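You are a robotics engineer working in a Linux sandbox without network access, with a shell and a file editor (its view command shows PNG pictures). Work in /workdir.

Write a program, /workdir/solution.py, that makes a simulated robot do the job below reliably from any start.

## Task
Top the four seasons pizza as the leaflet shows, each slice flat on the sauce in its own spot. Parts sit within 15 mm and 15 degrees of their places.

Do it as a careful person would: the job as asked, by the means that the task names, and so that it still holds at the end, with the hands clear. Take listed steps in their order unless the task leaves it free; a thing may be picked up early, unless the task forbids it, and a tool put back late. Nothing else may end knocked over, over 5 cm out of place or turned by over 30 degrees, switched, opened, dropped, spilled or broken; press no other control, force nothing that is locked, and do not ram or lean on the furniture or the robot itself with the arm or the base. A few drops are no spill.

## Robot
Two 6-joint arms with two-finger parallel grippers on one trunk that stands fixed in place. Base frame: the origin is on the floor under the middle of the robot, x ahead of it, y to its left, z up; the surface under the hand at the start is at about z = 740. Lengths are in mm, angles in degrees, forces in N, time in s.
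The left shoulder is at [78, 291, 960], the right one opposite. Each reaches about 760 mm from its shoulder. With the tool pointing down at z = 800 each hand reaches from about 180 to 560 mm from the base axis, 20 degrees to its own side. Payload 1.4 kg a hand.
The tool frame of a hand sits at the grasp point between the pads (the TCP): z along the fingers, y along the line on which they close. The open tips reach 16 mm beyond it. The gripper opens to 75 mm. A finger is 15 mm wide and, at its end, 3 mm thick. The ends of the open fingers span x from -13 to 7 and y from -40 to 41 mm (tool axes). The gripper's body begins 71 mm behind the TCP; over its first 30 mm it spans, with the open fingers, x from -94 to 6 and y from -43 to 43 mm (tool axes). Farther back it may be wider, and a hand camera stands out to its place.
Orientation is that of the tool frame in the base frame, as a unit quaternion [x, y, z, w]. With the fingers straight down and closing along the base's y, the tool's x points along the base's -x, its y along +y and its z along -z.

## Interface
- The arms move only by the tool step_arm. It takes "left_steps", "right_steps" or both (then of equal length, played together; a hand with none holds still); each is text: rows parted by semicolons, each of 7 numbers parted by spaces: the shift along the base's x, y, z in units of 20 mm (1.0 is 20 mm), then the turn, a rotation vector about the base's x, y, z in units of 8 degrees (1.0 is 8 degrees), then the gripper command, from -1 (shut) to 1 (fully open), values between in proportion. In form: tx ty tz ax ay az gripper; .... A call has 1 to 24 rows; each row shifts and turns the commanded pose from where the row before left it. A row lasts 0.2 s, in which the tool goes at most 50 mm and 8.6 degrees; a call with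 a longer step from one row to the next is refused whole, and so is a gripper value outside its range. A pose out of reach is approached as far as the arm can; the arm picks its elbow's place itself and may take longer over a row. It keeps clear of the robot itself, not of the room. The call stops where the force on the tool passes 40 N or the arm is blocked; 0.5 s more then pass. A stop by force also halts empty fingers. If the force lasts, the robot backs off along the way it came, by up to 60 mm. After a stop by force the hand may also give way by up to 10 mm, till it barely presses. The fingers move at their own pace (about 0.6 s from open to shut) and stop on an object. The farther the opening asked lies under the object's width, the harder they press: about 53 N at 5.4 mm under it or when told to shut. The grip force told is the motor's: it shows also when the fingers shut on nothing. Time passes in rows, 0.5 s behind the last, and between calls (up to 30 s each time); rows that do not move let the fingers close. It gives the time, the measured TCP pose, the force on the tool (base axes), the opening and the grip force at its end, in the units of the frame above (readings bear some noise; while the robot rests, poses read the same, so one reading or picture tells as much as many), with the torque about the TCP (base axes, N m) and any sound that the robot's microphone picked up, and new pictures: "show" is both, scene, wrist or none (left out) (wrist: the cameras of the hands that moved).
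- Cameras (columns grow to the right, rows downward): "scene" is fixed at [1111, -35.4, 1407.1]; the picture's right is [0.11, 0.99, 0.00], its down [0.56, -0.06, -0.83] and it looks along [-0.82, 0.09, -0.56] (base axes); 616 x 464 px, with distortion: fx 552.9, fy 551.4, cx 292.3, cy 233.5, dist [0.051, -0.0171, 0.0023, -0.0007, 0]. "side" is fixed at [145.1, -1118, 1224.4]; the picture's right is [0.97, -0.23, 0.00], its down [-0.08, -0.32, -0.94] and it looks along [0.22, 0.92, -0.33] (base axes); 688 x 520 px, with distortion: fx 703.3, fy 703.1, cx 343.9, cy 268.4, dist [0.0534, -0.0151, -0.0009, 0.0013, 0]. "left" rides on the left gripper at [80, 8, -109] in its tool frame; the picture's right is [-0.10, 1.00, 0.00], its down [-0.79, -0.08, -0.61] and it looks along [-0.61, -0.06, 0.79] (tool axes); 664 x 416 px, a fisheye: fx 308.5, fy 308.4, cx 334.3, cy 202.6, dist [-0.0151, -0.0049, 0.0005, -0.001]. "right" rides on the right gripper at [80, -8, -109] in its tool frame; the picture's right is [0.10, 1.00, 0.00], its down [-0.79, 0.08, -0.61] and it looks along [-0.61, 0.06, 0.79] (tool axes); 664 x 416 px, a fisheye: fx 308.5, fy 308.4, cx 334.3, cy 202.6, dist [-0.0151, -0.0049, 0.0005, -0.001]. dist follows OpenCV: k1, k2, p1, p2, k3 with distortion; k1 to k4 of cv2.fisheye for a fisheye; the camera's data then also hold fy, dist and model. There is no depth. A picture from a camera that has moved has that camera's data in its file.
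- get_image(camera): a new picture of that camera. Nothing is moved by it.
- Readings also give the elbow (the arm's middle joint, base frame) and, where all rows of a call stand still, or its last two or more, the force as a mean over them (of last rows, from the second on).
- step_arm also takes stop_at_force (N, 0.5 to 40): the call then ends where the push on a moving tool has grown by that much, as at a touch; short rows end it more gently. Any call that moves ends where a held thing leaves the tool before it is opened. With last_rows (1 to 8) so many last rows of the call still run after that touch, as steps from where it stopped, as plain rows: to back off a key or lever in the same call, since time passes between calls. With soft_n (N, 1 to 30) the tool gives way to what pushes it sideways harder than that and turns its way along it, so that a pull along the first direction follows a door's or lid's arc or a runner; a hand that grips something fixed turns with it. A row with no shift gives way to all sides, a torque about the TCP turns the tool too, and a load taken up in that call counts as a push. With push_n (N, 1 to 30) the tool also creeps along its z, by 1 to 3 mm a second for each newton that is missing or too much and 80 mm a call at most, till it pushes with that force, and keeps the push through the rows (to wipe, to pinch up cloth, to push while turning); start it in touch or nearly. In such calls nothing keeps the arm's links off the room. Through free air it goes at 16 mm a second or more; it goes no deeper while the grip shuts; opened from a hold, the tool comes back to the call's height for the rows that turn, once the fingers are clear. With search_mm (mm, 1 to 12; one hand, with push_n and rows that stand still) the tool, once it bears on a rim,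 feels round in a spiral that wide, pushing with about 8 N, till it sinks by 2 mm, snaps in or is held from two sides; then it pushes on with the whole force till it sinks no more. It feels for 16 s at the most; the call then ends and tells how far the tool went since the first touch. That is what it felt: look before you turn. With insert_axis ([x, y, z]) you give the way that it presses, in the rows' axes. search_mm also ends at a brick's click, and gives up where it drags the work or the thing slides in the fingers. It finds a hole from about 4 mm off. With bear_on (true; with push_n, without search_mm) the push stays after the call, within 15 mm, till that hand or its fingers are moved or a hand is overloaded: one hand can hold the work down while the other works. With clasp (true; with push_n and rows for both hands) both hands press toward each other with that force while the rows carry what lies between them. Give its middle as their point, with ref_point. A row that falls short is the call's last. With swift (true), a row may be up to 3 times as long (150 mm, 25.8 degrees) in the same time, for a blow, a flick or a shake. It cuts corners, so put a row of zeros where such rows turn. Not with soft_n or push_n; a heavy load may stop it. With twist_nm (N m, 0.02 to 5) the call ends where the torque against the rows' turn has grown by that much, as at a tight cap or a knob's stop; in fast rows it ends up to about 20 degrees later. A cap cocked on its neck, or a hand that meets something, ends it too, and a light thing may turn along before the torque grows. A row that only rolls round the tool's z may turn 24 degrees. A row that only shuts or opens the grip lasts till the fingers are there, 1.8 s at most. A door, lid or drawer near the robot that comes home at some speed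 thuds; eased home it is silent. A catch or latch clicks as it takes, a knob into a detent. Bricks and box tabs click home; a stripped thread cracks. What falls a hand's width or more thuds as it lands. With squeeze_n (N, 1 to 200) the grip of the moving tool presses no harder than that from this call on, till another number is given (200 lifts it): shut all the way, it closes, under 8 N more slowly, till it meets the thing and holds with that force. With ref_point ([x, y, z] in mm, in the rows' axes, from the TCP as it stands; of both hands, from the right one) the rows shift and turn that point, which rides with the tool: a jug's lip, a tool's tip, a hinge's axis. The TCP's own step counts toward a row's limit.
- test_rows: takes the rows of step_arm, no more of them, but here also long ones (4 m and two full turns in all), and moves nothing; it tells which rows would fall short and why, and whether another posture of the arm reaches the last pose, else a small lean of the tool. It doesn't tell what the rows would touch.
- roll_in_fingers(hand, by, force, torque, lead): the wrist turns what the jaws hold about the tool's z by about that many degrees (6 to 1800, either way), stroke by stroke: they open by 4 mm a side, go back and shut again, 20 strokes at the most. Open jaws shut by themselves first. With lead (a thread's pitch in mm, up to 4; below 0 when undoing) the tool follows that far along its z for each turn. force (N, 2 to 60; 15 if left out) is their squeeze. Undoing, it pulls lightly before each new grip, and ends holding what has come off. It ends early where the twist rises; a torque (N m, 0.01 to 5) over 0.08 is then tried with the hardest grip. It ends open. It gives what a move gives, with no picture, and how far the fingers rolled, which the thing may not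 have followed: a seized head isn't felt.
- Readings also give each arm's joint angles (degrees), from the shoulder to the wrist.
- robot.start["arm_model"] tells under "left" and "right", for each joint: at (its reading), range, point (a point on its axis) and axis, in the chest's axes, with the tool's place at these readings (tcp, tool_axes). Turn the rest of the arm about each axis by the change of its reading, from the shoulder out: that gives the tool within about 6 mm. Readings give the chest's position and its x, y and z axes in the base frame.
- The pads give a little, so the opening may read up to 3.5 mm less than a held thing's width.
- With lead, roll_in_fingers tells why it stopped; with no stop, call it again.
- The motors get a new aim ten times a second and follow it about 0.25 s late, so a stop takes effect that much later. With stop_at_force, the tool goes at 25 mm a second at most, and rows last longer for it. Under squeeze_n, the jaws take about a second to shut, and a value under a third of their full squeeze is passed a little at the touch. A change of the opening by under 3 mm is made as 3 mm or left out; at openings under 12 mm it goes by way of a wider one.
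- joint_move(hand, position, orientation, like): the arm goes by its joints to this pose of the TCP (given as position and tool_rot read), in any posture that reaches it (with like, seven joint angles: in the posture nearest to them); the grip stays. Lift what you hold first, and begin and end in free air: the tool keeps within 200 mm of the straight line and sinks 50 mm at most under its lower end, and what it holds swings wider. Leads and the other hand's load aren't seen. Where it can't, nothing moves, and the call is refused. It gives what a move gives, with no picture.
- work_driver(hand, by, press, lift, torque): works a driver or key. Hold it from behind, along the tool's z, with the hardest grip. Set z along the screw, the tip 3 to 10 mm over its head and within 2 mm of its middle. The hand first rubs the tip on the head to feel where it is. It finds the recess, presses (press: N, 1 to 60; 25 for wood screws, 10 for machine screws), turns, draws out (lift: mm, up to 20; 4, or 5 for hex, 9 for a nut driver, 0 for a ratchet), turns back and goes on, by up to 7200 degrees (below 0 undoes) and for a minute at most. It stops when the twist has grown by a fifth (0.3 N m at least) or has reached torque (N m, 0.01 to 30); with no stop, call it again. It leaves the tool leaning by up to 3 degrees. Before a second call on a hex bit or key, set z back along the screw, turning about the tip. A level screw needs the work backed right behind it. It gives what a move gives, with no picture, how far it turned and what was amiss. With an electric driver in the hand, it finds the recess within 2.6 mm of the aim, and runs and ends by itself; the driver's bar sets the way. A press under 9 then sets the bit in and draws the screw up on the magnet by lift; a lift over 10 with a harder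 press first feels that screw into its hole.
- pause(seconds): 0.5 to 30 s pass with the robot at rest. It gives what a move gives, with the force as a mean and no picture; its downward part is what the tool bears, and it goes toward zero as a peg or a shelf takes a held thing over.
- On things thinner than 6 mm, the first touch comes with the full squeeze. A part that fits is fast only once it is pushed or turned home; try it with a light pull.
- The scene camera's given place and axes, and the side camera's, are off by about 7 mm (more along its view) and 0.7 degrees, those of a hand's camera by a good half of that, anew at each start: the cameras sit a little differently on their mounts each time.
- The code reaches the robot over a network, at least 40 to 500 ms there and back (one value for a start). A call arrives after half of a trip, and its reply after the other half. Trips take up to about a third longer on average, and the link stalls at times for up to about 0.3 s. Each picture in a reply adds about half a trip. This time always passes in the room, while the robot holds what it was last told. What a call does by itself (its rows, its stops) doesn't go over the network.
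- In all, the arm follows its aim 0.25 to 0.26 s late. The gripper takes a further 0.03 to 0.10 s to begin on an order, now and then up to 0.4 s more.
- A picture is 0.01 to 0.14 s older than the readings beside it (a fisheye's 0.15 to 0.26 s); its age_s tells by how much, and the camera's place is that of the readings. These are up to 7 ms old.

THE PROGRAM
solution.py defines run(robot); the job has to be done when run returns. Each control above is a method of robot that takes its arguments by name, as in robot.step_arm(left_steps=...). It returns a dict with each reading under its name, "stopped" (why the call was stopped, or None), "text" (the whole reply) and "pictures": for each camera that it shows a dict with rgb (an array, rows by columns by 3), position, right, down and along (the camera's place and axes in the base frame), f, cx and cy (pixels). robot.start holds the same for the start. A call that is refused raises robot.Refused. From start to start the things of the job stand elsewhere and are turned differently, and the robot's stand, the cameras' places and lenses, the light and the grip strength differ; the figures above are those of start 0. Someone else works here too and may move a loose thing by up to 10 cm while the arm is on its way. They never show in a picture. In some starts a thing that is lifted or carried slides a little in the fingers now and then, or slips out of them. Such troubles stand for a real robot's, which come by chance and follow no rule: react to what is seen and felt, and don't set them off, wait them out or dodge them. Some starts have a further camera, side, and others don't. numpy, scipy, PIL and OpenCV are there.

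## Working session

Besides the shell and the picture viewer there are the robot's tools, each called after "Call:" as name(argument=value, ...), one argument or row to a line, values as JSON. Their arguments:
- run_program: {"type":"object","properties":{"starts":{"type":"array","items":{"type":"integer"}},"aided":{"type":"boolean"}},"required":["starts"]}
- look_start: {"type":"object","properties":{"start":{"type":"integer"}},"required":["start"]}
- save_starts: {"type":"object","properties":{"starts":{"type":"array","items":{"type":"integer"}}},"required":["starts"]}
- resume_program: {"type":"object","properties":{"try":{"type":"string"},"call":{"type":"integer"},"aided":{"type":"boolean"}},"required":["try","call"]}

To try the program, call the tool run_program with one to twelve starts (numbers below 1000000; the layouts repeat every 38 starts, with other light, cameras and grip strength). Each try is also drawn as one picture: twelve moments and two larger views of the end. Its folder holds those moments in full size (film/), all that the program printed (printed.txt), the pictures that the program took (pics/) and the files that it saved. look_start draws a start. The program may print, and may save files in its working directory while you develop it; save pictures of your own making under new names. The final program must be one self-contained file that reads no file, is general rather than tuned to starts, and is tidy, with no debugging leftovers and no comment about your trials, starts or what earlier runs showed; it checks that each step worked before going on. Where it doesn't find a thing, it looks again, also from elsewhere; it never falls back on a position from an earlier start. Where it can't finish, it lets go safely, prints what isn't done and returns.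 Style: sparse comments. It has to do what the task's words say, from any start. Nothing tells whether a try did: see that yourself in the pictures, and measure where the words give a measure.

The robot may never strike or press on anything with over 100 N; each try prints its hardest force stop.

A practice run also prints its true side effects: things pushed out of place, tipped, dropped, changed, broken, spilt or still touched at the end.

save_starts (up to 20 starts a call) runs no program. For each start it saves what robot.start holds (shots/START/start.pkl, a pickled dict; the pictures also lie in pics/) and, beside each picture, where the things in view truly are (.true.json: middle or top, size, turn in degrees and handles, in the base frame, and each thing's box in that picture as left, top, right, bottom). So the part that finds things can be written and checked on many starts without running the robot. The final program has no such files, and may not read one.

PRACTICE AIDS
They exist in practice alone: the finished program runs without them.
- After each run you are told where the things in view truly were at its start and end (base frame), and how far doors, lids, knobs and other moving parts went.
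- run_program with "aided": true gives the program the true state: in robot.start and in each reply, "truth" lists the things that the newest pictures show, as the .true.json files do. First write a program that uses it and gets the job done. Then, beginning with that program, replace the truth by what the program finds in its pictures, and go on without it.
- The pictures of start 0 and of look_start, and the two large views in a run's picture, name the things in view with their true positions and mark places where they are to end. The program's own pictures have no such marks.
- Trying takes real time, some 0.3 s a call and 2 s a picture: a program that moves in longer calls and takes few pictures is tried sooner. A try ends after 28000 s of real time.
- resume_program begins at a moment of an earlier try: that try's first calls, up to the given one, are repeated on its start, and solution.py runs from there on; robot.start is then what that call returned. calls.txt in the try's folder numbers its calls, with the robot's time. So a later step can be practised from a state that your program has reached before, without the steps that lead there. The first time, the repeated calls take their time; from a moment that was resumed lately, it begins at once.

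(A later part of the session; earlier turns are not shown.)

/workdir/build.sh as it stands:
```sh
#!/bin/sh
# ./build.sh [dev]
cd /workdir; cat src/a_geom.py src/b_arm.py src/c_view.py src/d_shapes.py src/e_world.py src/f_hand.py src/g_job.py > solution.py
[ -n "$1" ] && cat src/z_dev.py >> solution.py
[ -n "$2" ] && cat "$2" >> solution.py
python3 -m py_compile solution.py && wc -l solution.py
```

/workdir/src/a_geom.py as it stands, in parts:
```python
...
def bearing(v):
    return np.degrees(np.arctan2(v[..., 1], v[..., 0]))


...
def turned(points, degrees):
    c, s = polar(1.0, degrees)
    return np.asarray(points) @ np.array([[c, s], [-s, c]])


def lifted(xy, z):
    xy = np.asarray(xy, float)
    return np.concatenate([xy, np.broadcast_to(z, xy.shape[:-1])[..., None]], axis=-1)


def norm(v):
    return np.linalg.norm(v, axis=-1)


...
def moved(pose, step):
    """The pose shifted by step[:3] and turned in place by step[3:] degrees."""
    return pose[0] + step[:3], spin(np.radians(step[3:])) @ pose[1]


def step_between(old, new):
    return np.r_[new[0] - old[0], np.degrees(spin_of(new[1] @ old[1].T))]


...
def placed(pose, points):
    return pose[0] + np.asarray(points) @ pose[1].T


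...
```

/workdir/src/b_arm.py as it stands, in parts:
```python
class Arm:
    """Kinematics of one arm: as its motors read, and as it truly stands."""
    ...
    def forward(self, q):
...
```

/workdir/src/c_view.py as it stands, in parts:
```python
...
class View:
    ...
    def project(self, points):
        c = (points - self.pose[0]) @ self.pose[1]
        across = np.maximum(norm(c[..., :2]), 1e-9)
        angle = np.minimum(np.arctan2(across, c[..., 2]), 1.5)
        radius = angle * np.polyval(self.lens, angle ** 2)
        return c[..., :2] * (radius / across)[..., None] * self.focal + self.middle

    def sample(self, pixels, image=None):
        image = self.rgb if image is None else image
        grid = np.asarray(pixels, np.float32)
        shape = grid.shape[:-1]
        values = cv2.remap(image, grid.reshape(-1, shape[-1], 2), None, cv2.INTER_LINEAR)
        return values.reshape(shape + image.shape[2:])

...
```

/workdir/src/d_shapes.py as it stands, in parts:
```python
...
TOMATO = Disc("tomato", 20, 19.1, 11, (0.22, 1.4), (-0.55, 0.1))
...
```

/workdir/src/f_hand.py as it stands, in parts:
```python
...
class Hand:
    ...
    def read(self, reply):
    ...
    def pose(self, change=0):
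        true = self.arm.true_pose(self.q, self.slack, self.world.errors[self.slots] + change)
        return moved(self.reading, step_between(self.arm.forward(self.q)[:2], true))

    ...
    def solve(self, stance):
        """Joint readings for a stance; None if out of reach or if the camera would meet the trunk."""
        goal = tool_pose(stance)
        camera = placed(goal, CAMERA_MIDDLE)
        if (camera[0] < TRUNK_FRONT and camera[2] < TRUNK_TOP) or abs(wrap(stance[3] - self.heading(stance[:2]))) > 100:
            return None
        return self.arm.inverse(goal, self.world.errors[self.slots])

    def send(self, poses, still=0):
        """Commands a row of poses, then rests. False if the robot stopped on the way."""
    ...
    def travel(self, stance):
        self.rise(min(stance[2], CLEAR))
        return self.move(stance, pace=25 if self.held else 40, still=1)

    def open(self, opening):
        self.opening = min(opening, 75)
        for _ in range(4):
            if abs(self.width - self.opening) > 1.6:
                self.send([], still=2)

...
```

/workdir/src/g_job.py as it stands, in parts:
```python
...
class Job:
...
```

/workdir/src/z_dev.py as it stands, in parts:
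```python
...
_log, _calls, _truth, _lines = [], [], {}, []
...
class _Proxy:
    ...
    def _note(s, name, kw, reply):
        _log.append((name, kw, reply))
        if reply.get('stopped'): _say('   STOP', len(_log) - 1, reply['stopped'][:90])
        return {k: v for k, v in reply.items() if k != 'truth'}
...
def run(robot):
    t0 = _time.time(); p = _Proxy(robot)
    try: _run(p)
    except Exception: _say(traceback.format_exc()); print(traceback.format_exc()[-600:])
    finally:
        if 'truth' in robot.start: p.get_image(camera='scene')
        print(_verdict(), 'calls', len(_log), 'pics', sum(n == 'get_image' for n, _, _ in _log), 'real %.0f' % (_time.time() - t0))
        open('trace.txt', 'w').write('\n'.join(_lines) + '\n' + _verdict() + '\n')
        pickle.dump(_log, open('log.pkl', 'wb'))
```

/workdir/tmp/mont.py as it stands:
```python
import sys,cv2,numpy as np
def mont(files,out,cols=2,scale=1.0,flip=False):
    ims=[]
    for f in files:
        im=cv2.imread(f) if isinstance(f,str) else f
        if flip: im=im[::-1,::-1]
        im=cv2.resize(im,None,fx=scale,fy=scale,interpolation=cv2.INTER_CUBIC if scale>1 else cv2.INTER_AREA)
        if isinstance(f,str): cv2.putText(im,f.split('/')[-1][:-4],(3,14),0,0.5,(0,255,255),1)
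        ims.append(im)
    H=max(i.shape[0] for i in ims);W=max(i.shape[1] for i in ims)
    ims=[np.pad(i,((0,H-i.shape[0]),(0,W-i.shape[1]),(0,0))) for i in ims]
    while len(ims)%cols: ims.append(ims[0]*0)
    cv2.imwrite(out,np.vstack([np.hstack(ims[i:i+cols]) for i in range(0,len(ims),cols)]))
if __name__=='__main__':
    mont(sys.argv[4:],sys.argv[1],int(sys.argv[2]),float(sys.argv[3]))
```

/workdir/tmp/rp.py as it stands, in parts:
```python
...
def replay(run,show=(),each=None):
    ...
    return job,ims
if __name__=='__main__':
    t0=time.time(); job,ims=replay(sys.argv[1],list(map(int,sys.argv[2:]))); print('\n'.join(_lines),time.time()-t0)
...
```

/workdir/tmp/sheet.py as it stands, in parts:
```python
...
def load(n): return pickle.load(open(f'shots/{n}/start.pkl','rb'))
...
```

View /workdir/runs/011_start0/film.png

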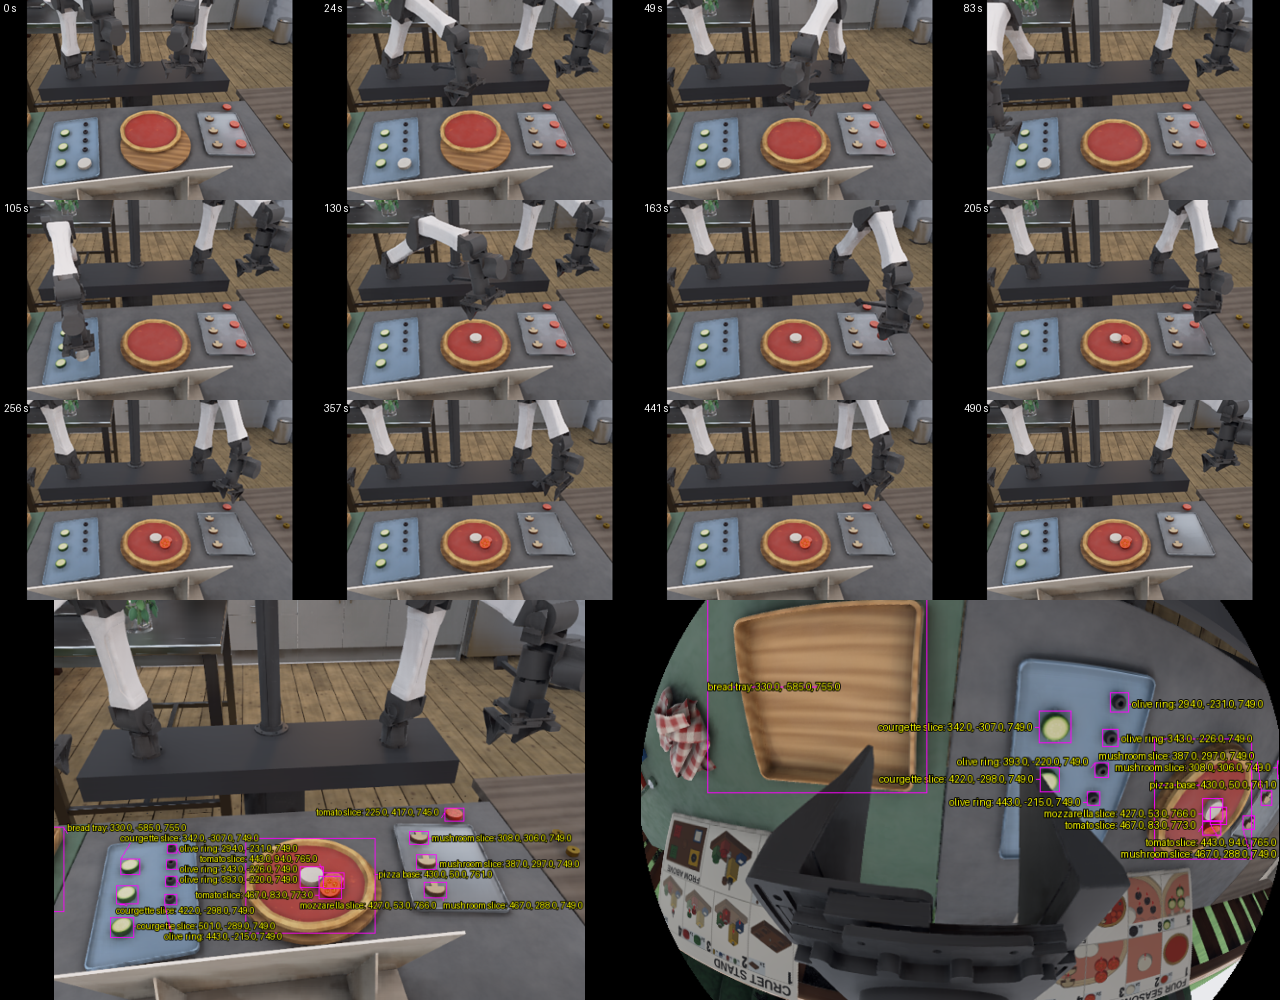

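```bash
cd /workdir; cat > tmp/lg.py <<'E'
import sys,pickle,numpy as np
L=pickle.load(open(f'runs/{sys.argv[1]}/log.pkl','rb'))
for i in range(int(sys.argv[2]),int(sys.argv[3])+1):
    n,kw,r=L[i]
    if n!='step_arm': print(i,n,kw,r.get('time')); continue
    s='left' if 'left_steps' in kw else 'right'; rows=np.array([[float(x) for x in a.split()] for a in kw[s+'_steps'].split(';')])
    print(i,s[0],'t%.1f'%r['time'],len(rows),(rows[:,:6].sum(0)*[20,20,20,8,8,8]).round(1).tolist(),'g%.0f'%((rows[-1,6]+1)*37.5),r[s+'_position'],'F',r[s+'_contact_force'],'w',r[s+'_width'],r[s+'_finger_force'],'q',np.round(r[s+'_joint angles']).astype(int).tolist(),r['stopped'] or '')
    if len(sys.argv)>4: print(r['text'])
E
python3 tmp/lg.py 011_start0 192 213; python3 tmp/lg.py 011_start0 204 204 1 | head -40; python3 tmp/lg.py 011_start0 51 92; time python3 tmp/rp.py 011_start0 124 134 144 181 191 203 >/dev/null
```

```text
192 l t249.4 14 [-232.4, 322.1, -6.9, 0.6, 1.1, 60.6] g50 [226.4, 409.4, 794.1] F [1.8, -0.8, 0.4] w 50.7 0.2 q [-32, 2, 0, 148, 21, 98, 28] 
193 get_image {'camera': 'left'} None
194 l t251.5 3 [0.0, 0.0, 10.0, 0.0, 0.0, 0.0] g50 [224.1, 408.7, 802.3] F [0.6, -1.5, -2.4] w 50.7 0.0 q [-33, 0, 0, 148, 24, 98, 28] 
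195 l t256.3 21 [0.6, 1.2, -9.0, -7.5, -3.5, -119.9] g50 [226.0, 411.4, 794.8] F [0.9, 1.9, 0.2] w 50.7 0.0 q [-33, 4, 0, 146, 33, 77, -92] 
196 get_image {'camera': 'left'} None
197 l t258.1 3 [0.0, 0.0, 10.0, 0.0, 0.0, 0.0] g50 [225.0, 411.3, 803.2] F [-0.1, -0.1, -1.7] w 50.7 0.1 q [-33, 3, 0, 145, 36, 76, -92] 
198 l t262.9 21 [-0.7, -0.8, -10.7, 7.4, 3.4, 119.0] g50 [225.8, 409.8, 794.1] F [1.7, -0.5, -0.6] w 50.7 0.0 q [-33, 2, 0, 149, 21, 97, 26] 
199 get_image {'camera': 'left'} None
200 l t264.5 2 [0.0, 0.0, 0.0, 0.0, 0.0, 0.0] g49 [226.1, 410.6, 794.1] F [0.3, -0.1, 0.1] w 47.7 0.0 q [-33, 2, 0, 149, 20, 97, 26] 
201 l t266.0 4 [0.0, -0.0, -26.7, -0.0, 0.0, -0.1] g49 [226.9, 410.7, 771.8] F [0.2, 0.1, 0.1] w 47.7 0.0 q [-33, 8, 0, 150, 13, 97, 26] 
202 l t266.9 1 [-2.9, -1.5, -4.9, 0.0, 0.0, 0.0] g49 [226.9, 410.6, 771.8] F [0.1, 0.2, 0.6] w 47.7 0.1 q [-33, 8, 0, 150, 13, 97, 26] 
203 get_image {'camera': 'left'} None
204 l t268.4 3 [0.0, 0.0, -11.5, 0.0, 0.0, 0.0] g49 [226.8, 410.6, 771.7] F [0.3, 0.1, 1.2] w 47.7 0.1 q [-33, 8, 0, 150, 13, 97, 26] 
205 l t270.1 5 [3.1, 0.7, 53.3, 0.0, 0.0, 0.2] g49 [227.2, 410.0, 820.8] F [0.1, 0.5, -1.8] w 47.7 0.2 q [-33, -3, 0, 145, 29, 97, 26] 
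206 get_image {'camera': 'left'} None
207 l t273.0 8 [0.1, -0.2, -9.8, 1.8, 0.8, 29.9] g50 [228.2, 409.9, 813.3] F [-1.3, -1.2, -0.3] w 50.7 0.0 q [-33, 0, 0, 145, 32, 103, 56] 
208 get_image {'camera': 'left'} None
209 l t275.2 2 [0.0, 0.0, 0.0, 0.0, 0.0, 0.0] g49 [227.4, 409.9, 812.9] F [-0.9, -0.6, -0.4] w 49.6 0.1 q [-33, 0, 0, 145, 32, 103, 56] 
210 l t276.6 4 [-0.0, -0.1, -26.5, -0.0, -0.0, -0.1] g49 [229.9, 411.3, 788.7] F [0.3, 0.1, 0.6] w 49.6 0.2 q [-33, 5, 0, 147, 24, 103, 56] 
211 get_image {'camera': 'left'} None
212 l t278.3 3 [0.0, 0.0, -11.5, 0.0, 0.0, 0.0] g49 [230.0, 411.5, 776.5] F [2.9, 1.7, -1.3] w 49.6 0.1 q [-33, 8, 0, 148, 20, 103, 56] 
213 l t280.0 5 [0.4, -0.4, 48.0, -0.0, 0.0, 0.2] g49 [228.0, 409.9, 821.0] F [1.0, -0.2, -1.1] w 49.6 0.0 q [-33, -1, 0, 144, 34, 103, 57] 
204 l t268.4 3 [0.0, 0.0, -11.5, 0.0, 0.0, 0.0] g49 [226.8, 410.6, 771.7] F [0.3, 0.1, 1.2] w 47.7 0.1 q [-33, 8, 0, 150, 13, 97, 26] 
time: 268.4
left_position: [226.8, 410.6, 771.7]
left_tool_rot: [-0.495, 0.863, 0.068, 0.072]
left_contact_force: [0.3, 0.1, 1.2]
left_ft_torque: [-0.02, 0.03, -0.03]
left_width: 47.7
left_finger_force: 0.1
left_joint angles: [-33.0, 7.8, 0.0, 150.4, 13.0, 97.4, 26.1]
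left_elbow: [107.0, 330.1, 1222.0]
left hand out of reach, approached as far as the arm can: row 2 (row 2: the arm would meet the robot's body; short by 6.0 mm and 0.0 degrees)
right_position: [290.4, -424.9, 956.6]
right_tool_rot: [0.038, 0.999, 0.026, -0.007]
right_contact_force: [-1.4, 0.6, -0.9]
right_ft_torque: [-0.02, 0.0, 0.0]
right_width: 74.7
right_finger_force: 0.0
right_joint angles: [-26.4, 8.6, 0.0, 100.8, 72.4, 87.6, -22.0]
right_elbow: [113.0, -325.9, 1221.0]
left joints allow a turn about the tool's z of: [0.0, -40.0]
chest position: [0.1, 0.2, 960.0]
chest axes: [[1.0, 0.0, 0.0], [0.0, 1.0, 0.0], [0.0, 0.0, 1.0]]
51 r t85.5 7 [-2.8, 113.7, -67.0, -0.3, 6.1, 11.6] g56 [510.1, -208.5, 797.0] F [-3.5, -0.6, 0.8] w 55.9 0.0 q [10, 48, 0, 77, 42, 88, 5] 
52 get_image {'camera': 'right'} None
53 r t87.3 4 [-0.3, -0.3, -21.5, -0.0, 0.0, -0.3] g55 [511.0, -208.5, 778.4] F [0.5, 0.3, 1.4] w 55.9 0.0 q [10, 50, 0, 78, 39, 88, 5] 
54 r t88.2 1 [-1.6, -1.3, -5.9, 0.0, 0.0, 0.0] g55 [509.5, -209.5, 770.8] F [0.4, -1.1, 1.4] w 55.9 0.0 q [10, 51, 0, 79, 38, 88, 5] 
55 r t89.1 1 [-0.1, -0.3, 1.7, 0.0, 0.0, 0.0] g55 [509.6, -209.9, 770.6] F [1.3, 0.0, 0.9] w 55.9 0.0 q [10, 51, 0, 79, 38, 88, 5] 
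56 r t89.9 1 [-0.2, 0.1, 1.9, 0.0, 0.0, 0.0] g55 [509.1, -209.7, 770.6] F [1.2, 0.6, 0.0] w 55.9 0.0 q [10, 51, 0, 79, 38, 88, 5] 
57 r t90.8 1 [0.3, -0.1, 1.9, 0.0, 0.0, 0.0] g55 [508.3, -209.6, 771.2] F [2.7, 0.1, -0.8] w 55.9 0.0 q [10, 51, 0, 79, 38, 88, 5] 
58 r t91.7 1 [0.9, -0.2, 1.4, 0.0, 0.0, 0.0] g55 [507.8, -210.4, 771.0] F [-0.7, 0.3, -1.2] w 55.9 0.0 q [10, 51, 0, 79, 39, 88, 5] 
59 r t92.5 1 [1.4, 0.6, 1.6, 0.0, 0.0, 0.0] g55 [509.6, -209.9, 774.0] F [-2.3, 0.2, -0.9] w 55.9 0.0 q [10, 51, 0, 78, 39, 88, 5] 
60 r t93.4 1 [-0.2, 0.1, -1.3, 0.0, 0.0, 0.0] g55 [509.6, -209.9, 774.0] F [0.8, -0.3, -0.4] w 55.9 0.0 q [10, 51, 0, 78, 39, 88, 5] 
61 r t94.3 1 [-0.2, 0.1, -1.3, 0.0, 0.0, 0.0] g55 [509.9, -210.3, 774.3] F [5.1, 0.9, -0.8] w 55.9 0.0 q [10, 51, 0, 78, 39, 88, 5] 
62 get_image {'camera': 'right'} None
63 r t95.5 1 [0.4, -1.3, -0.8, 0.0, 0.0, 0.0] g55 [509.8, -210.1, 773.9] F [-2.9, -0.6, 0.3] w 55.9 0.1 q [10, 51, 0, 78, 39, 88, 5] 
64 r t96.3 1 [0.4, -1.4, -0.4, 0.0, 0.0, 0.0] g55 [510.2, -210.7, 773.5] F [-2.0, 0.7, 2.0] w 55.9 0.0 q [10, 51, 0, 78, 39, 87, 5] 
65 r t97.6 3 [0.0, 0.0, -13.5, 0.0, 0.0, 0.0] g55 [512.6, -210.9, 762.2] F [-0.3, 0.8, 1.3] w 55.9 0.1 q [10, 52, 0, 78, 37, 88, 5] 
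66 r t98.4 1 [-2.5, -0.5, -2.4, 0.0, 0.0, 0.0] g55 [510.1, -211.8, 759.1] F [0.9, 0.8, 1.5] w 55.9 0.0 q [10, 52, 0, 79, 36, 88, 5] 
67 r t99.3 1 [-0.1, 0.5, 0.7, 0.0, 0.0, 0.0] g55 [509.8, -211.2, 759.4] F [4.0, 1.6, 0.3] w 55.9 0.3 q [10, 52, 0, 80, 36, 88, 5] 
68 r t101.4 3 [0.0, 0.0, 0.0, 0.0, 0.0, 0.0] g0 [510.2, -211.3, 759.2] F [-0.9, 0.4, -0.1] w 43.7 2.9 q [10, 52, 0, 80, 36, 87, 5] 
69 r t102.6 3 [0.0, 0.0, 0.0, 0.0, 0.0, 0.0] g0 [510.2, -211.3, 759.2] F [-1.3, -0.2, 1.1] w 43.7 2.8 q [10, 52, 0, 80, 36, 87, 5] 
70 r t104.5 6 [1.9, 2.1, 48.6, 0.0, -0.0, -0.6] g0 [508.0, -210.1, 799.5] F [-1.5, -0.9, -0.3] w 43.7 2.7 q [10, 49, 0, 76, 44, 88, 5] 
71 r t108.0 14 [-83.3, 250.9, 0.9, 0.5, 0.1, 33.2] g0 [426.8, 40.3, 807.7] F [-2.8, -3.3, 0.0] w 43.7 2.6 q [42, 58, 0, 57, 52, 87, 4] 
72 r t109.3 3 [0.0, 0.0, -12.4, 0.0, 0.0, 0.0] g0 [427.9, 40.6, 798.8] F [0.8, 1.4, 1.8] w 43.7 2.7 q [42, 59, 0, 57, 51, 87, 4] 
73 r t110.1 1 [-1.6, -0.2, -5.8, -0.3, 0.8, 0.4] g0 [426.1, 38.6, 789.3] F [-2.0, -2.1, -0.8] w 43.7 2.8 q [41, 60, 0, 57, 52, 87, 4] 
74 r t111.0 1 [1.3, 0.5, 4.0, 0.0, 0.0, 0.0] g0 [427.5, 40.8, 793.4] F [-2.3, -3.3, -0.2] w 43.7 2.5 q [41, 60, 0, 56, 52, 87, 4] 
75 r t111.8 1 [-0.0, -1.7, -0.1, 0.0, 0.0, 0.0] g0 [427.8, 40.3, 793.5] F [1.6, 1.1, 0.5] w 43.7 2.9 q [41, 60, 0, 56, 52, 87, 4] 
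76 r t112.7 1 [-0.3, -1.2, -0.2, 0.0, 0.0, 0.0] g0 [426.3, 37.9, 791.2] F [7.6, 8.0, -0.4] w 43.7 2.7 q [41, 60, 0, 56, 52, 87, 4] 
77 r t113.6 1 [1.1, 1.1, 2.1, 0.0, 0.0, 0.0] g0 [426.1, 38.2, 791.6] F [-9.7, -8.8, -0.2] w 43.7 1.9 q [41, 60, 0, 56, 53, 87, 4] 
78 r t114.4 1 [1.3, 0.9, 1.8, 0.6, -0.5, -0.3] g0 [428.0, 39.4, 792.0] F [1.6, 1.7, -0.8] w 43.7 2.8 q [41, 60, 0, 56, 52, 87, 4] 
79 r t115.3 1 [-0.6, -0.3, 1.3, 0.0, 0.0, 0.0] g0 [427.2, 37.9, 792.5] F [-4.1, -3.9, -0.1] w 43.7 2.7 q [41, 60, 0, 57, 52, 87, 4] 
80 r t116.2 1 [0.2, 1.2, 0.8, 0.0, 0.0, 0.0] g0 [427.6, 39.7, 794.6] F [-3.0, -1.8, -1.2] w 43.7 3.8 q [41, 60, 0, 56, 52, 87, 4] 
81 get_image {'camera': 'right'} None
82 r t117.7 3 [-0.1, 3.1, 1.2, -0.0, 0.0, -0.2] g0 [428.8, 43.1, 798.8] F [-1.6, -2.2, 0.1] w 43.7 3.0 q [42, 60, 0, 55, 53, 87, 4] 
83 r t118.6 1 [-2.9, 1.5, -4.6, 0.0, 0.0, 0.0] g0 [427.3, 45.5, 797.4] F [2.3, 1.8, 0.9] w 43.7 2.6 q [42, 60, 0, 56, 52, 87, 4] 
84 r t119.4 1 [-1.5, -1.0, -3.3, -0.8, 0.5, -0.3] g0 [424.8, 44.6, 793.3] F [-4.5, -5.1, -0.2] w 43.7 2.6 q [42, 61, 0, 55, 53, 87, 5] 
85 r t120.3 1 [1.3, -0.4, 1.0, 0.0, 0.0, 0.0] g0 [425.3, 44.8, 793.1] F [-3.0, -2.7, -0.4] w 43.7 2.8 q [42, 61, 0, 55, 53, 87, 5] 
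86 r t121.2 1 [0.8, -0.6, 1.2, 0.0, 0.0, 0.0] g0 [425.9, 44.3, 794.7] F [-3.0, -2.4, -0.3] w 43.7 2.6 q [42, 61, 0, 54, 53, 87, 5] 
87 r t122.6 4 [0.0, 0.0, -16.0, 0.0, 0.0, 0.0] g0 [426.6, 44.7, 781.7] F [-0.9, -1.2, 0.0] w 43.7 2.5 q [42, 62, 0, 55, 51, 87, 5] 
88 r t123.5 1 [-0.6, -0.5, -3.4, 0.0, 0.0, 0.0] g0 [426.2, 43.3, 777.5] F [2.5, 2.5, 1.5] w 43.7 2.7 q [42, 62, 0, 56, 51, 87, 5] 
89 r t124.5 2 [0.0, 0.0, 0.0, 0.0, 0.0, 0.0] g49 [426.1, 44.2, 776.4] F [2.0, 2.7, 1.4] w 48.8 0.1 q [42, 62, 0, 56, 50, 87, 5] 
90 r t126.2 5 [0.0, 0.0, 27.3, 0.0, 0.0, 0.0] g49 [423.7, 42.3, 795.8] F [-2.1, -1.1, -1.0] w 48.8 0.1 q [42, 61, 0, 54, 54, 87, 5] 
91 r t127.5 2 [0.0, 0.0, 0.0, 0.0, 0.0, 0.0] g75 [424.2, 42.5, 797.2] F [2.9, 2.1, -0.8] w 74.7 0.1 q [42, 60, 0, 54, 54, 87, 5] 
92 get_image {'camera': 'right'} None
real	0m23.868s
user	0m22.050s
sys	0m1.395s
```

View /workdir/tmp/a.png

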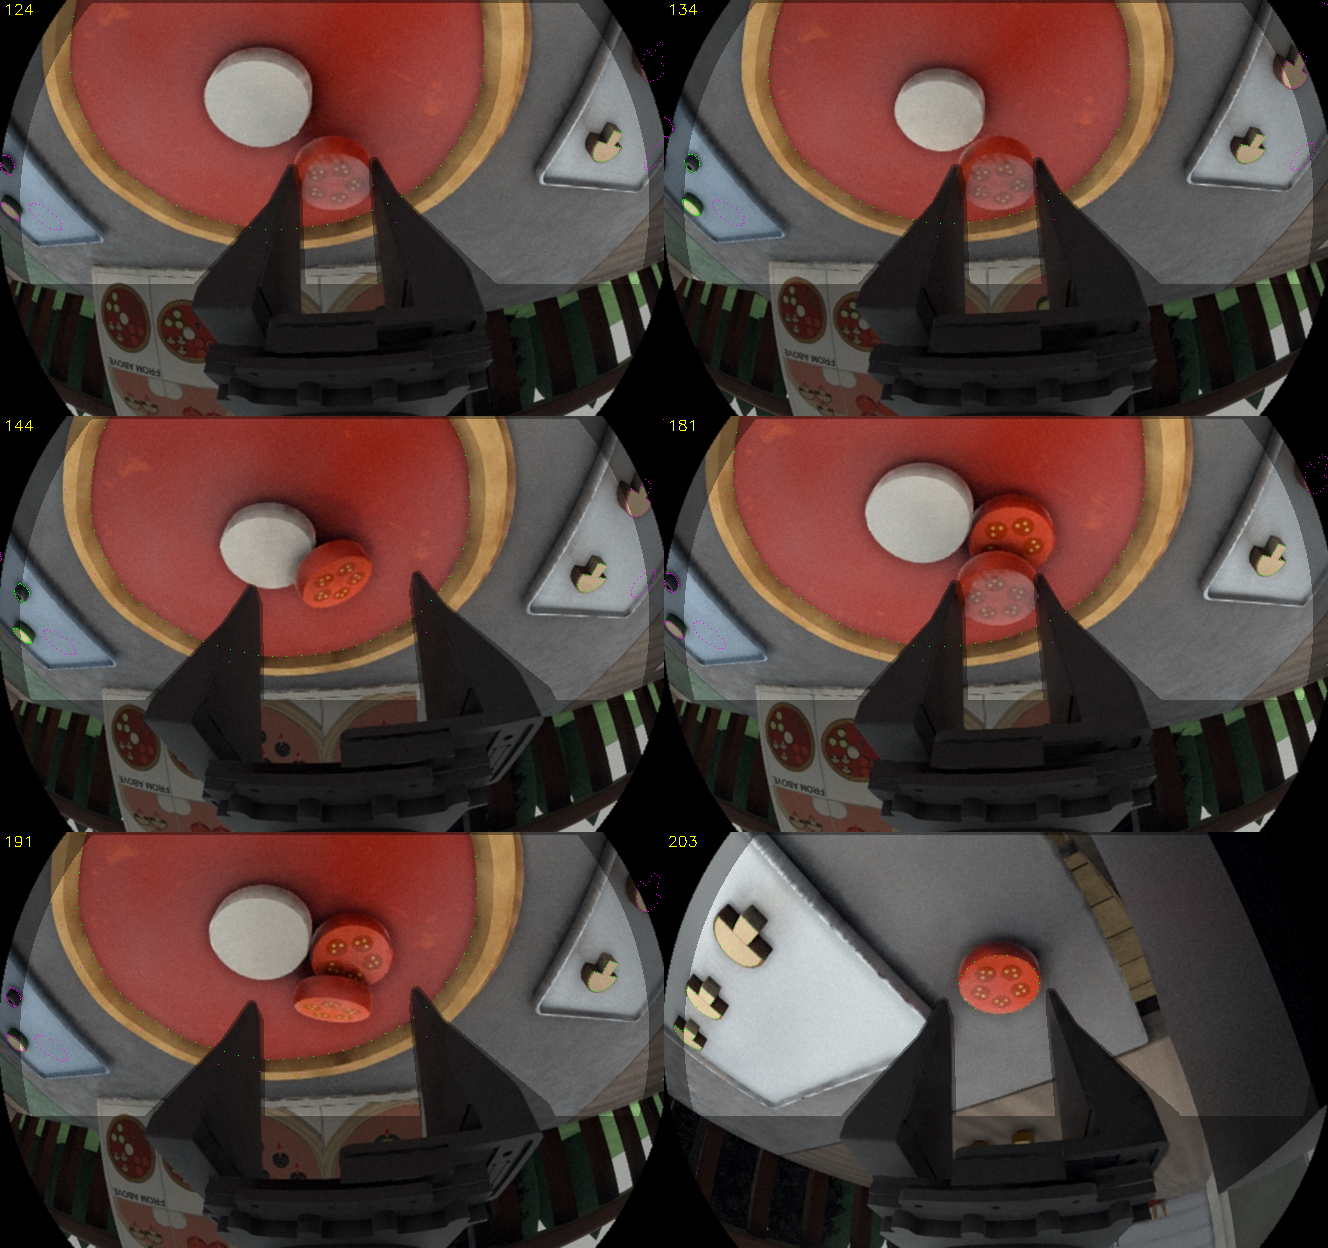

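```bash
cd /workdir; python3 - <<'E'
import pickle,re
L=pickle.load(open('runs/011_start0/log.pkl','rb'))
for i,(n,kw,r) in enumerate(L):
    t=[l for l in r.get('text','').split('\n') if 'reach' in l]
    if t: print(i,t[0][:200])
print(L[204][2].keys()); print(L[0][2]['arm_model']['left'])
E
grep -n "" runs/011_start0/calls.txt | tail -3; ls -la --time-style=full-iso runs/011_start0/pics | awk '{print $7,$9}' | grep png | sed -n '1,12p;95,105p'
```

```text
202 left hand out of reach, approached as far as the arm can: row 1 (row 1: the arm would meet the robot's body; short by 6.0 mm and 0.0 degrees)
204 left hand out of reach, approached as far as the arm can: row 2 (row 2: the arm would meet the robot's body; short by 6.0 mm and 0.0 degrees)
dict_keys(['stopped', 'text', 'time', 'left_position', 'left_tool_rot', 'left_contact_force', 'left_ft_torque', 'left_width', 'left_finger_force', 'left_joint angles', 'left_elbow', 'left hand out of reach, approached as far as the arm can', 'right_position', 'right_tool_rot', 'right_contact_force', 'right_ft_torque', 'right_width', 'right_finger_force', 'right_joint angles', 'right_elbow', "left joints allow a turn about the tool's z of", 'chest position', 'chest axes', 'truth', 'pictures'])
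{'at': [27.48, 9.66, 0.0, 96.4, 74.03, 89.75, 27.43], 'range': [[-148.0, 173.0], [-88.0, 118.0], [0.0, 0.0], [2.0, 175.0], [-88.0, 88.0], [2.0, 178.0], [-118.0, 118.0]], 'point': [[60.0, 300.0, -40.9], [77.7, 290.7, 0.0], [77.7, 290.7, 0.0], [117.0, 270.3, 260.3], [340.6, 154.0, 250.1], [375.6, 135.8, 176.1], [340.4, 154.0, 140.8]], 'axis': [[0.0, 0.0, -1.0], [0.4615, 0.8871, 0.0], [0.0, 0.0, 0.0], [0.4615, 0.8871, 0.0], [0.4615, 0.8871, 0.0], [0.8871, -0.4615, -0.0016], [0.0034, 0.0031, 1.0]], 'slides': [False, False, False, False, False, False, False], 'tcp': [296.0, 153.6, 10.0], 'tool_axes': [[-1.0, 0.001, 0.0034], [0.001, 1.0, -0.0031], [-0.0034, -0.0031, -1.0]]}
362:362 485.0 s step_arm
363:363 489.9 s step_arm
364:364 490.0 s get_image
00:00:00.000000000 000_left.png
00:00:00.000000000 000_right.png
00:00:00.000000000 000_scene.png
00:00:00.000000000 000_side.png
00:00:00.000000000 004_left.png
00:00:00.000000000 006_left.png
00:00:00.000000000 011_right.png
00:00:00.000000000 014_right.png
00:00:00.000000000 016_right.png
00:00:00.000000000 022_left.png
00:00:00.000000000 034_left.png
00:00:00.000000000 037_left.png
00:00:00.000000000 383_left.png
00:00:00.000000000 386_left.png
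00:00:00.000000000 388_left.png
00:00:00.000000000 392_left.png
00:00:00.000000000 394_left.png
00:00:00.000000000 396_left.png
00:00:00.000000000 399_left.png
00:00:00.000000000 401_left.png
00:00:00.000000000 403_left.png
00:00:00.000000000 406_left.png
00:00:00.000000000 410_scene.png
```

```bash
cd /workdir; cat > tmp/t11.py <<'E'
import sys; sys.path.insert(0,'tmp'); sys.argv=sys.argv[:1]
exec(open('tmp/rp.py').read().split("if __name__")[0])
out=[]; V={}
def each(i,h,r):
    V[i]=(h.view,r['truth'],[(t.shape.name,t.pose,t.fit.pose) for t in h.world.things if t.view is h.view])
    if i not in (105,112,168,203,146,193): return
    for t in h.world.things:
        if t.shape is TOMATO and t.view is h.view and norm(t.pose[0]-h.view.pose[0])<190:
            yaw=min((x for x in r['truth'] if 'toma' in x['name']),key=lambda x:norm(t.xy-x['centre'][:2]))['yaw']
            g=np.arange(-25,25,.15); P=turned(np.stack(np.meshgrid(g,-g),-1),yaw)
            c=h.view.sample(h.view.project(placed(t.fit.pose,lifted(turned(P,-bearing(t.fit.pose[1][:,0])),0)))); out.append(c[...,::-1].clip(0,255).astype('u1'))
job,ims=replay('011_start0',[],each); mont(out[:8],'tmp/a.png',4); pickle.dump(V,open('tmp/v11.pkl','wb'))
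E
rm -f tmp/a.png; python3 tmp/t11.py
cat > tmp/fr.py <<'E'
import sys,pickle; sys.path.insert(0,'tmp')
exec(''.join(open(f'src/{f}.py').read() for f in('a_geom','b_arm')))
np.set_printoptions(linewidth=200,suppress=True,precision=2)
L=pickle.load(open(f'runs/{sys.argv[1]}/log.pkl','rb')); s0=L[0][2]
def ik(A,q,goal):
    for _ in range(6):
        t,R,P,X=A.forward(q); J=np.vstack([np.cross(X,t-P).T,X.T*57.3]); q=q+np.linalg.solve(J,step_between((t,R),goal))
    return q
for s in('right','left'):
    A=Arm(s0,s); rd=lambda r:(np.array(r[s+'_position']),Rotation.from_quat(r[s+'_tool_rot']).as_matrix()); cmd=rd(s0); last=A.rest; lc=last
    for i,(n,kw,r) in enumerate(L[:int(sys.argv[2])]):
        if s+'_steps' not in kw: continue
        for a in kw[s+'_steps'].split(';'): cmd=moved(cmd,np.array(a.split()[:6],float)*[20,20,20,8,8,8])
        if r['stopped']: cmd=rd(r)
        q0=np.radians(r[s+'_joint angles'])[A.joints]; q=ik(A,q0,rd(r)); qc=ik(A,q0,cmd)
        if i>=int(sys.argv[3]): print(i,s[0],'dcmd',np.degrees(qc-lc),'lag',np.degrees(qc-q))
        lc=qc
E
python3 tmp/fr.py 011_start0 120 51 | cut -c1-130
```

```text
51 r dcmd [14.33 11.95 -5.36 -0.61  0.74  2.67] lag [-0.22  0.79 -0.82  0.61 -0.19  0.02]
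53 r dcmd [-0.04  2.03  1.52 -3.54  0.07  0.28] lag [-0.18  0.87 -0.25 -0.   -0.02  0.03]
54 r dcmd [-0.13  0.24  1.03 -1.27 -0.03 -0.13] lag [-0.21  0.58 -0.13  0.05 -0.02 -0.11]
55 r dcmd [-0.04 -0.22 -0.01  0.24 -0.01 -0.04] lag [-0.19  0.33 -0.14  0.31 -0.02 -0.1 ]
56 r dcmd [ 0.02 -0.24 -0.02  0.26  0.    0.02] lag [-0.21 -0.03  0.06  0.24  0.02  0.01]
57 r dcmd [-0.02 -0.15 -0.2   0.35 -0.   -0.02] lag [-0.29  0.04 -0.41  0.63 -0.12 -0.18]
58 r dcmd [-0.05  0.05 -0.43  0.39 -0.01 -0.05] lag [-0.27 -0.12 -0.48  0.5  -0.2  -0.26]
59 r dcmd [ 0.04  0.16 -0.71  0.55  0.01  0.04] lag [-0.23  0.17 -0.68  0.65 -0.1  -0.12]
60 r dcmd [ 0.02  0.09  0.16 -0.25  0.    0.02] lag [-0.21  0.26 -0.52  0.4  -0.09 -0.1 ]
61 r dcmd [ 0.02  0.1   0.14 -0.25  0.    0.02] lag [-0.13  0.34 -0.27  0.06 -0.08 -0.03]
63 r dcmd [-0.16  0.12 -0.02 -0.09 -0.03 -0.16] lag [-0.32  0.43 -0.34  0.05 -0.12 -0.21]
64 r dcmd [-0.18  0.09 -0.06 -0.02 -0.04 -0.18] lag [-0.42  0.53 -0.53  0.27 -0.16 -0.42]
65 r dcmd [-0.    1.46  0.63 -2.08  0.   -0.  ] lag [-0.31  0.5   0.08 -0.07 -0.05 -0.33]
66 r dcmd [-0.01 -0.27  1.15 -0.87 -0.   -0.01] lag [-0.3   0.33  0.25 -0.19 -0.15 -0.31]
67 r dcmd [ 0.06 -0.08 -0.03  0.1   0.01  0.06] lag [-0.33  0.32  0.16 -0.09 -0.14 -0.22]
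68 r dcmd [ 0.  0.  0. -0.  0.  0.] lag [-0.28  0.53 -0.32  0.53 -0.08 -0.3 ]
69 r dcmd [0. 0. 0. 0. 0. 0.] lag [-0.28  0.53 -0.32  0.53 -0.08 -0.3 ]
70 r dcmd [ 0.2  -4.4  -3.82  8.16  0.16  0.83] lag [-0.34 -0.36 -0.64  0.63 -0.19  0.09]
71 r dcmd [ 31.64  10.66 -20.17   9.37  -0.78  -1.48] lag [-0.21  1.12 -1.71  1.47 -0.38 -0.5 ]
72 r dcmd [-0.    0.81  1.32 -2.14 -0.   -0.  ] lag [-0.14  0.89 -0.47  0.33 -0.31 -0.32]
73 r dcmd [ 0.02  1.07 -0.71  0.45 -0.34 -0.32] lag [-0.01  0.46 -0.48  0.32 -0.33 -0.31]
74 r dcmd [-0.06  0.13 -1.2   1.07 -0.01 -0.06] lag [-0.16  0.57 -0.68  0.78 -0.38 -0.36]
75 r dcmd [-0.14 -0.36  0.71 -0.34 -0.03 -0.14] lag [-0.24  0.25 -0.03  0.45 -0.38 -0.3 ]
76 r dcmd [-0.08 -0.31  0.65 -0.33 -0.01 -0.08] lag [-0.24 -0.05  0.08  0.13 -0.43 -0.42]
77 r dcmd [ 0.02  0.35 -1.16  0.81  0.    0.02] lag [-0.25  0.16 -0.72  0.61 -0.38 -0.33]
78 r dcmd [-0.06 -0.69  0.94 -1.04 -0.05  0.27] lag [-0.24 -0.32 -0.11  0.35 -0.33 -0.12]
79 r dcmd [ 0.02 -0.3   0.26  0.03  0.    0.02] lag [-0.16 -0.28 -0.39  0.43 -0.38 -0.14]
80 r dcmd [ 0.09  0.24 -0.64  0.4   0.02  0.09] lag [-0.2  -0.02 -0.6   0.64 -0.36 -0.04]
82 r dcmd [ 0.27  0.55 -1.33  0.76  0.1   0.44] lag [-0.11  0.5  -0.91  0.94 -0.26  0.2 ]
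83 r dcmd [ 0.35 -0.08  1.22 -1.16  0.07  0.34] lag [-0.04  0.58 -0.34  0.58 -0.13  0.25]
84 r dcmd [ 0.1   0.81 -0.85  0.89  0.32  0.39] lag [-0.11  0.44 -0.25  0.4  -0.17  0.02]
85 r dcmd [-0.13  0.17 -0.55  0.39 -0.02 -0.13] lag [-0.22  0.43 -0.51  0.67 -0.19 -0.09]
86 r dcmd [-0.11 -0.01 -0.27  0.28 -0.02 -0.11] lag [-0.28  0.43 -0.41  0.53 -0.3  -0.13]
87 r dcmd [ 0.    1.17  1.44 -2.62  0.   -0.  ] lag [-0.2   0.35  0.44 -0.3  -0.15 -0.18]
88 r dcmd [ 0.    0.03  0.75 -0.78  0.    0.  ] lag [-0.12  0.58 -0.18  0.19 -0.19 -0.25]
89 r dcmd [-0.  0. -0.  0.  0. -0.] lag [-0.19  0.53 -0.34  0.56 -0.13 -0.18]
90 r dcmd [ 0.   -1.97 -2.53  4.5   0.    0.  ] lag [-0.23 -0.09 -0.95  1.01 -0.18 -0.12]
91 r dcmd [-0.  0.  0. -0.  0. -0.] lag [-0.23 -0.02 -0.77  0.86 -0.22 -0.12]
93 r dcmd [  0.36   0.25 -21.66  20.56   0.26  -0.02] lag [ 0.07  0.31  0.05  0.16  0.11 -0.17]
94 r dcmd [-68.85 -51.23  68.19  -2.67   0.63 -27.22] lag [-0.69  1.   -0.84  0.58  0.05 -0.74]
95 l dcmd [ 16.73  32.19  -9.66 -36.65   0.08  27.66] lag [ 0.21  0.12  0.2  -0.62  0.09  0.11]
97 l dcmd [ 0.   -1.04 -0.72  1.76  0.    0.  ] lag [ 0.15 -0.77  0.11 -0.11  0.16  0.06]
98 l dcmd [-0.01  1.7  -0.75  2.44  9.12 39.05] lag [ 0.11 -0.02  0.23 -0.14  0.23  0.18]
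100 l dcmd [ 0.   -1.02 -0.74  1.75  0.    0.  ] lag [ 0.06 -0.71  0.22 -0.07  0.15  0.12]
101 l dcmd [ -0.     0.19   2.35  -5.98  -9.12 -39.27] lag [ 0.14 -0.02  0.71 -0.54 -0.37 -0.58]
103 l dcmd [-0.   -1.04 -0.73  1.77  0.   -0.  ] lag [ 0.17 -0.73  0.03  0.04 -0.32 -0.55]
104 l dcmd [-0.16  1.82 -0.9   2.44  8.98 39.04] lag [ 0.    0.16  0.39 -0.28  0.17  0.28]
106 l dcmd [ 0.    2.53  1.41 -3.97 -0.04 -0.2 ] lag [ 0.02  0.33  0.52 -0.36  0.19  0.11]
107 l dcmd [ 0.01 -0.03  1.17 -1.14  0.    0.01] lag [ 0.01  0.29  0.78 -0.62  0.07  0.  ]
108 l dcmd [ 0.03 -0.03  0.24 -0.2   0.    0.03] lag [ 0.06  0.17  0.62 -0.44  0.1   0.03]
109 l dcmd [ 0.04 -0.04 -0.31  0.36  0.    0.04] lag [ 0.08  0.11  0.34 -0.1   0.11  0.06]
110 l dcmd [ 0.02 -0.06 -0.28  0.34  0.    0.02] lag [ 0.03  0.09  0.07  0.07  0.13 -0.01]
111 l dcmd [-0.06  0.05 -0.4   0.34 -0.01 -0.06] lag [ 0.14  0.03  0.19 -0.09  0.15 -0.06]
113 l dcmd [-0.    1.39  0.49 -1.88  0.    0.  ] lag [ 0.01  0.27  0.64 -0.45  0.06 -0.05]
114 l dcmd [-0.1   0.09  0.85 -0.96 -0.01 -0.11] lag [-0.02  0.18  0.81 -0.66  0.08 -0.09]
115 l dcmd [ 0.  0. -0.  0.  0.  0.] lag [ 0.03  0.15  0.88 -0.83  0.   -0.15]
116 l dcmd [0. 0. 0. 0. 0. 0.] lag [-0.01  0.16  0.86 -0.83 -0.   -0.19]
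117 l dcmd [ 0.   -5.12 -2.42  7.54  0.    0.  ] lag [-0.03 -0.81  0.44 -0.29 -0.03 -0.13]
118 l dcmd [ 38.44   7.76 -15.2    5.85  -2.7  -10.27] lag [ 0.38  0.31 -0.14  0.07 -0.15  0.08]
119 l dcmd [ 0.    1.05  0.96 -2.01  0.    0.  ] lag [ 0.33  0.53 -0.01 -0.08 -0.26  0.06]
```

View /workdir/tmp/a.png

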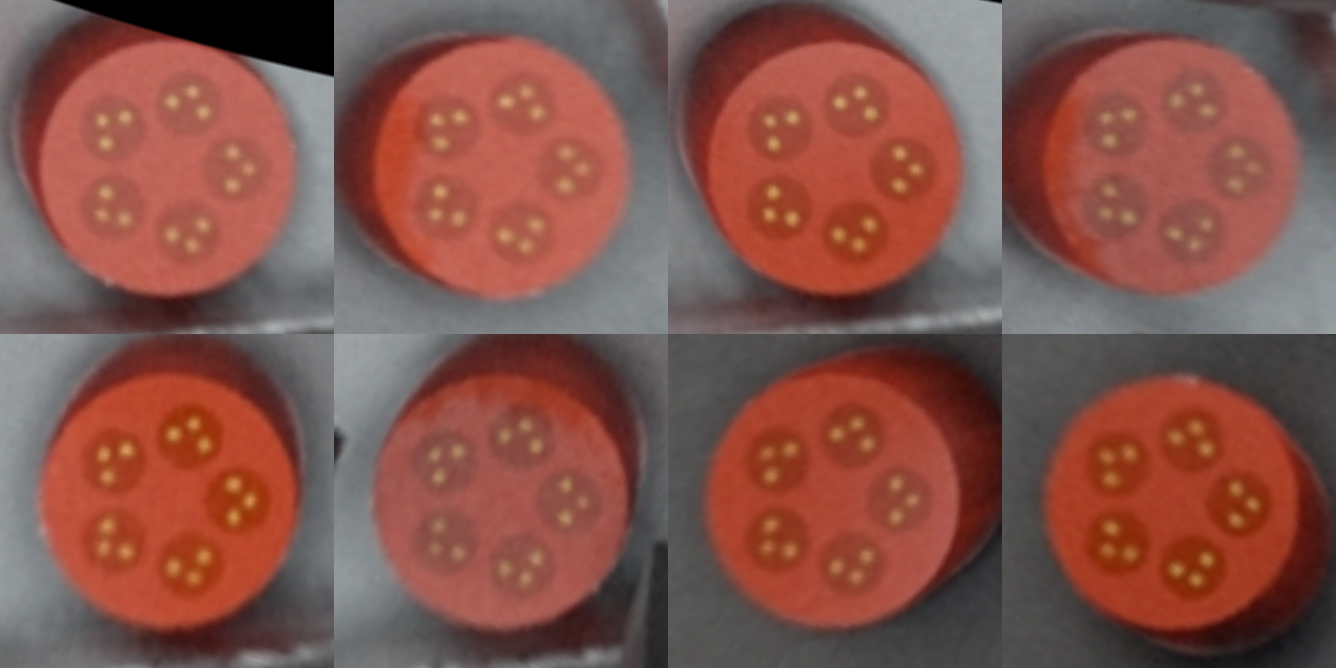

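```bash
cd /workdir
python3 - <<'E'
s=open('src/z_dev.py').read()
s=s.replace("_log.append((name, kw, reply))","_log.append((name, kw, reply)); _calls.append(_time.time())")
s=s.replace("pickle.dump(_log, open('log.pkl', 'wb'))","pickle.dump(_log, open('log.pkl', 'wb')); pickle.dump(_calls, open('times.pkl', 'wb'))")
open('src/z_dev.py','w').write(s)
E
cat > tmp/exp_fric.py <<'E'
def _exp(robot):
    job = Job(robot); h = job.hands[1]; rng = np.random.default_rng(1); job.busy = [h]
    D = np.radians([.15, .45, .45, .4, .15, .2])
    for st in ([500, -210, 800, 10, 14], [430, 20, 810, 40, 14]):
        h.travel(st); h.send([], 1); h.send([], 2)
        for k in range(16):
            c = moved(h.command, np.r_[rng.uniform(-3, 3, 3), 0, 0, 0])
            if k < 8:
                h.send([c], 2)
            else:
                t, _, P, X = h.arm.forward(h.q); J = np.vstack([np.cross(X, t - P).T, np.degrees(X.T)])
                d = J @ (D * [1, 1, -1, 1, 1, 1])
                seq = [1.5, 1.5, -1.2, -1.2, .9, .9, -.6, -.6, 0] if k < 12 else [2.2, -2.0, 1.6, -1.3, 1, -.6, 0]
                h.send([moved(c, a * d) for a in seq], 0)
            if k % 4 == 3: h.send([], 1)
    robot.get_image(camera='right')
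_run = _exp
E
./build.sh dev tmp/exp_fric.py
```

```text
1412 solution.py
```

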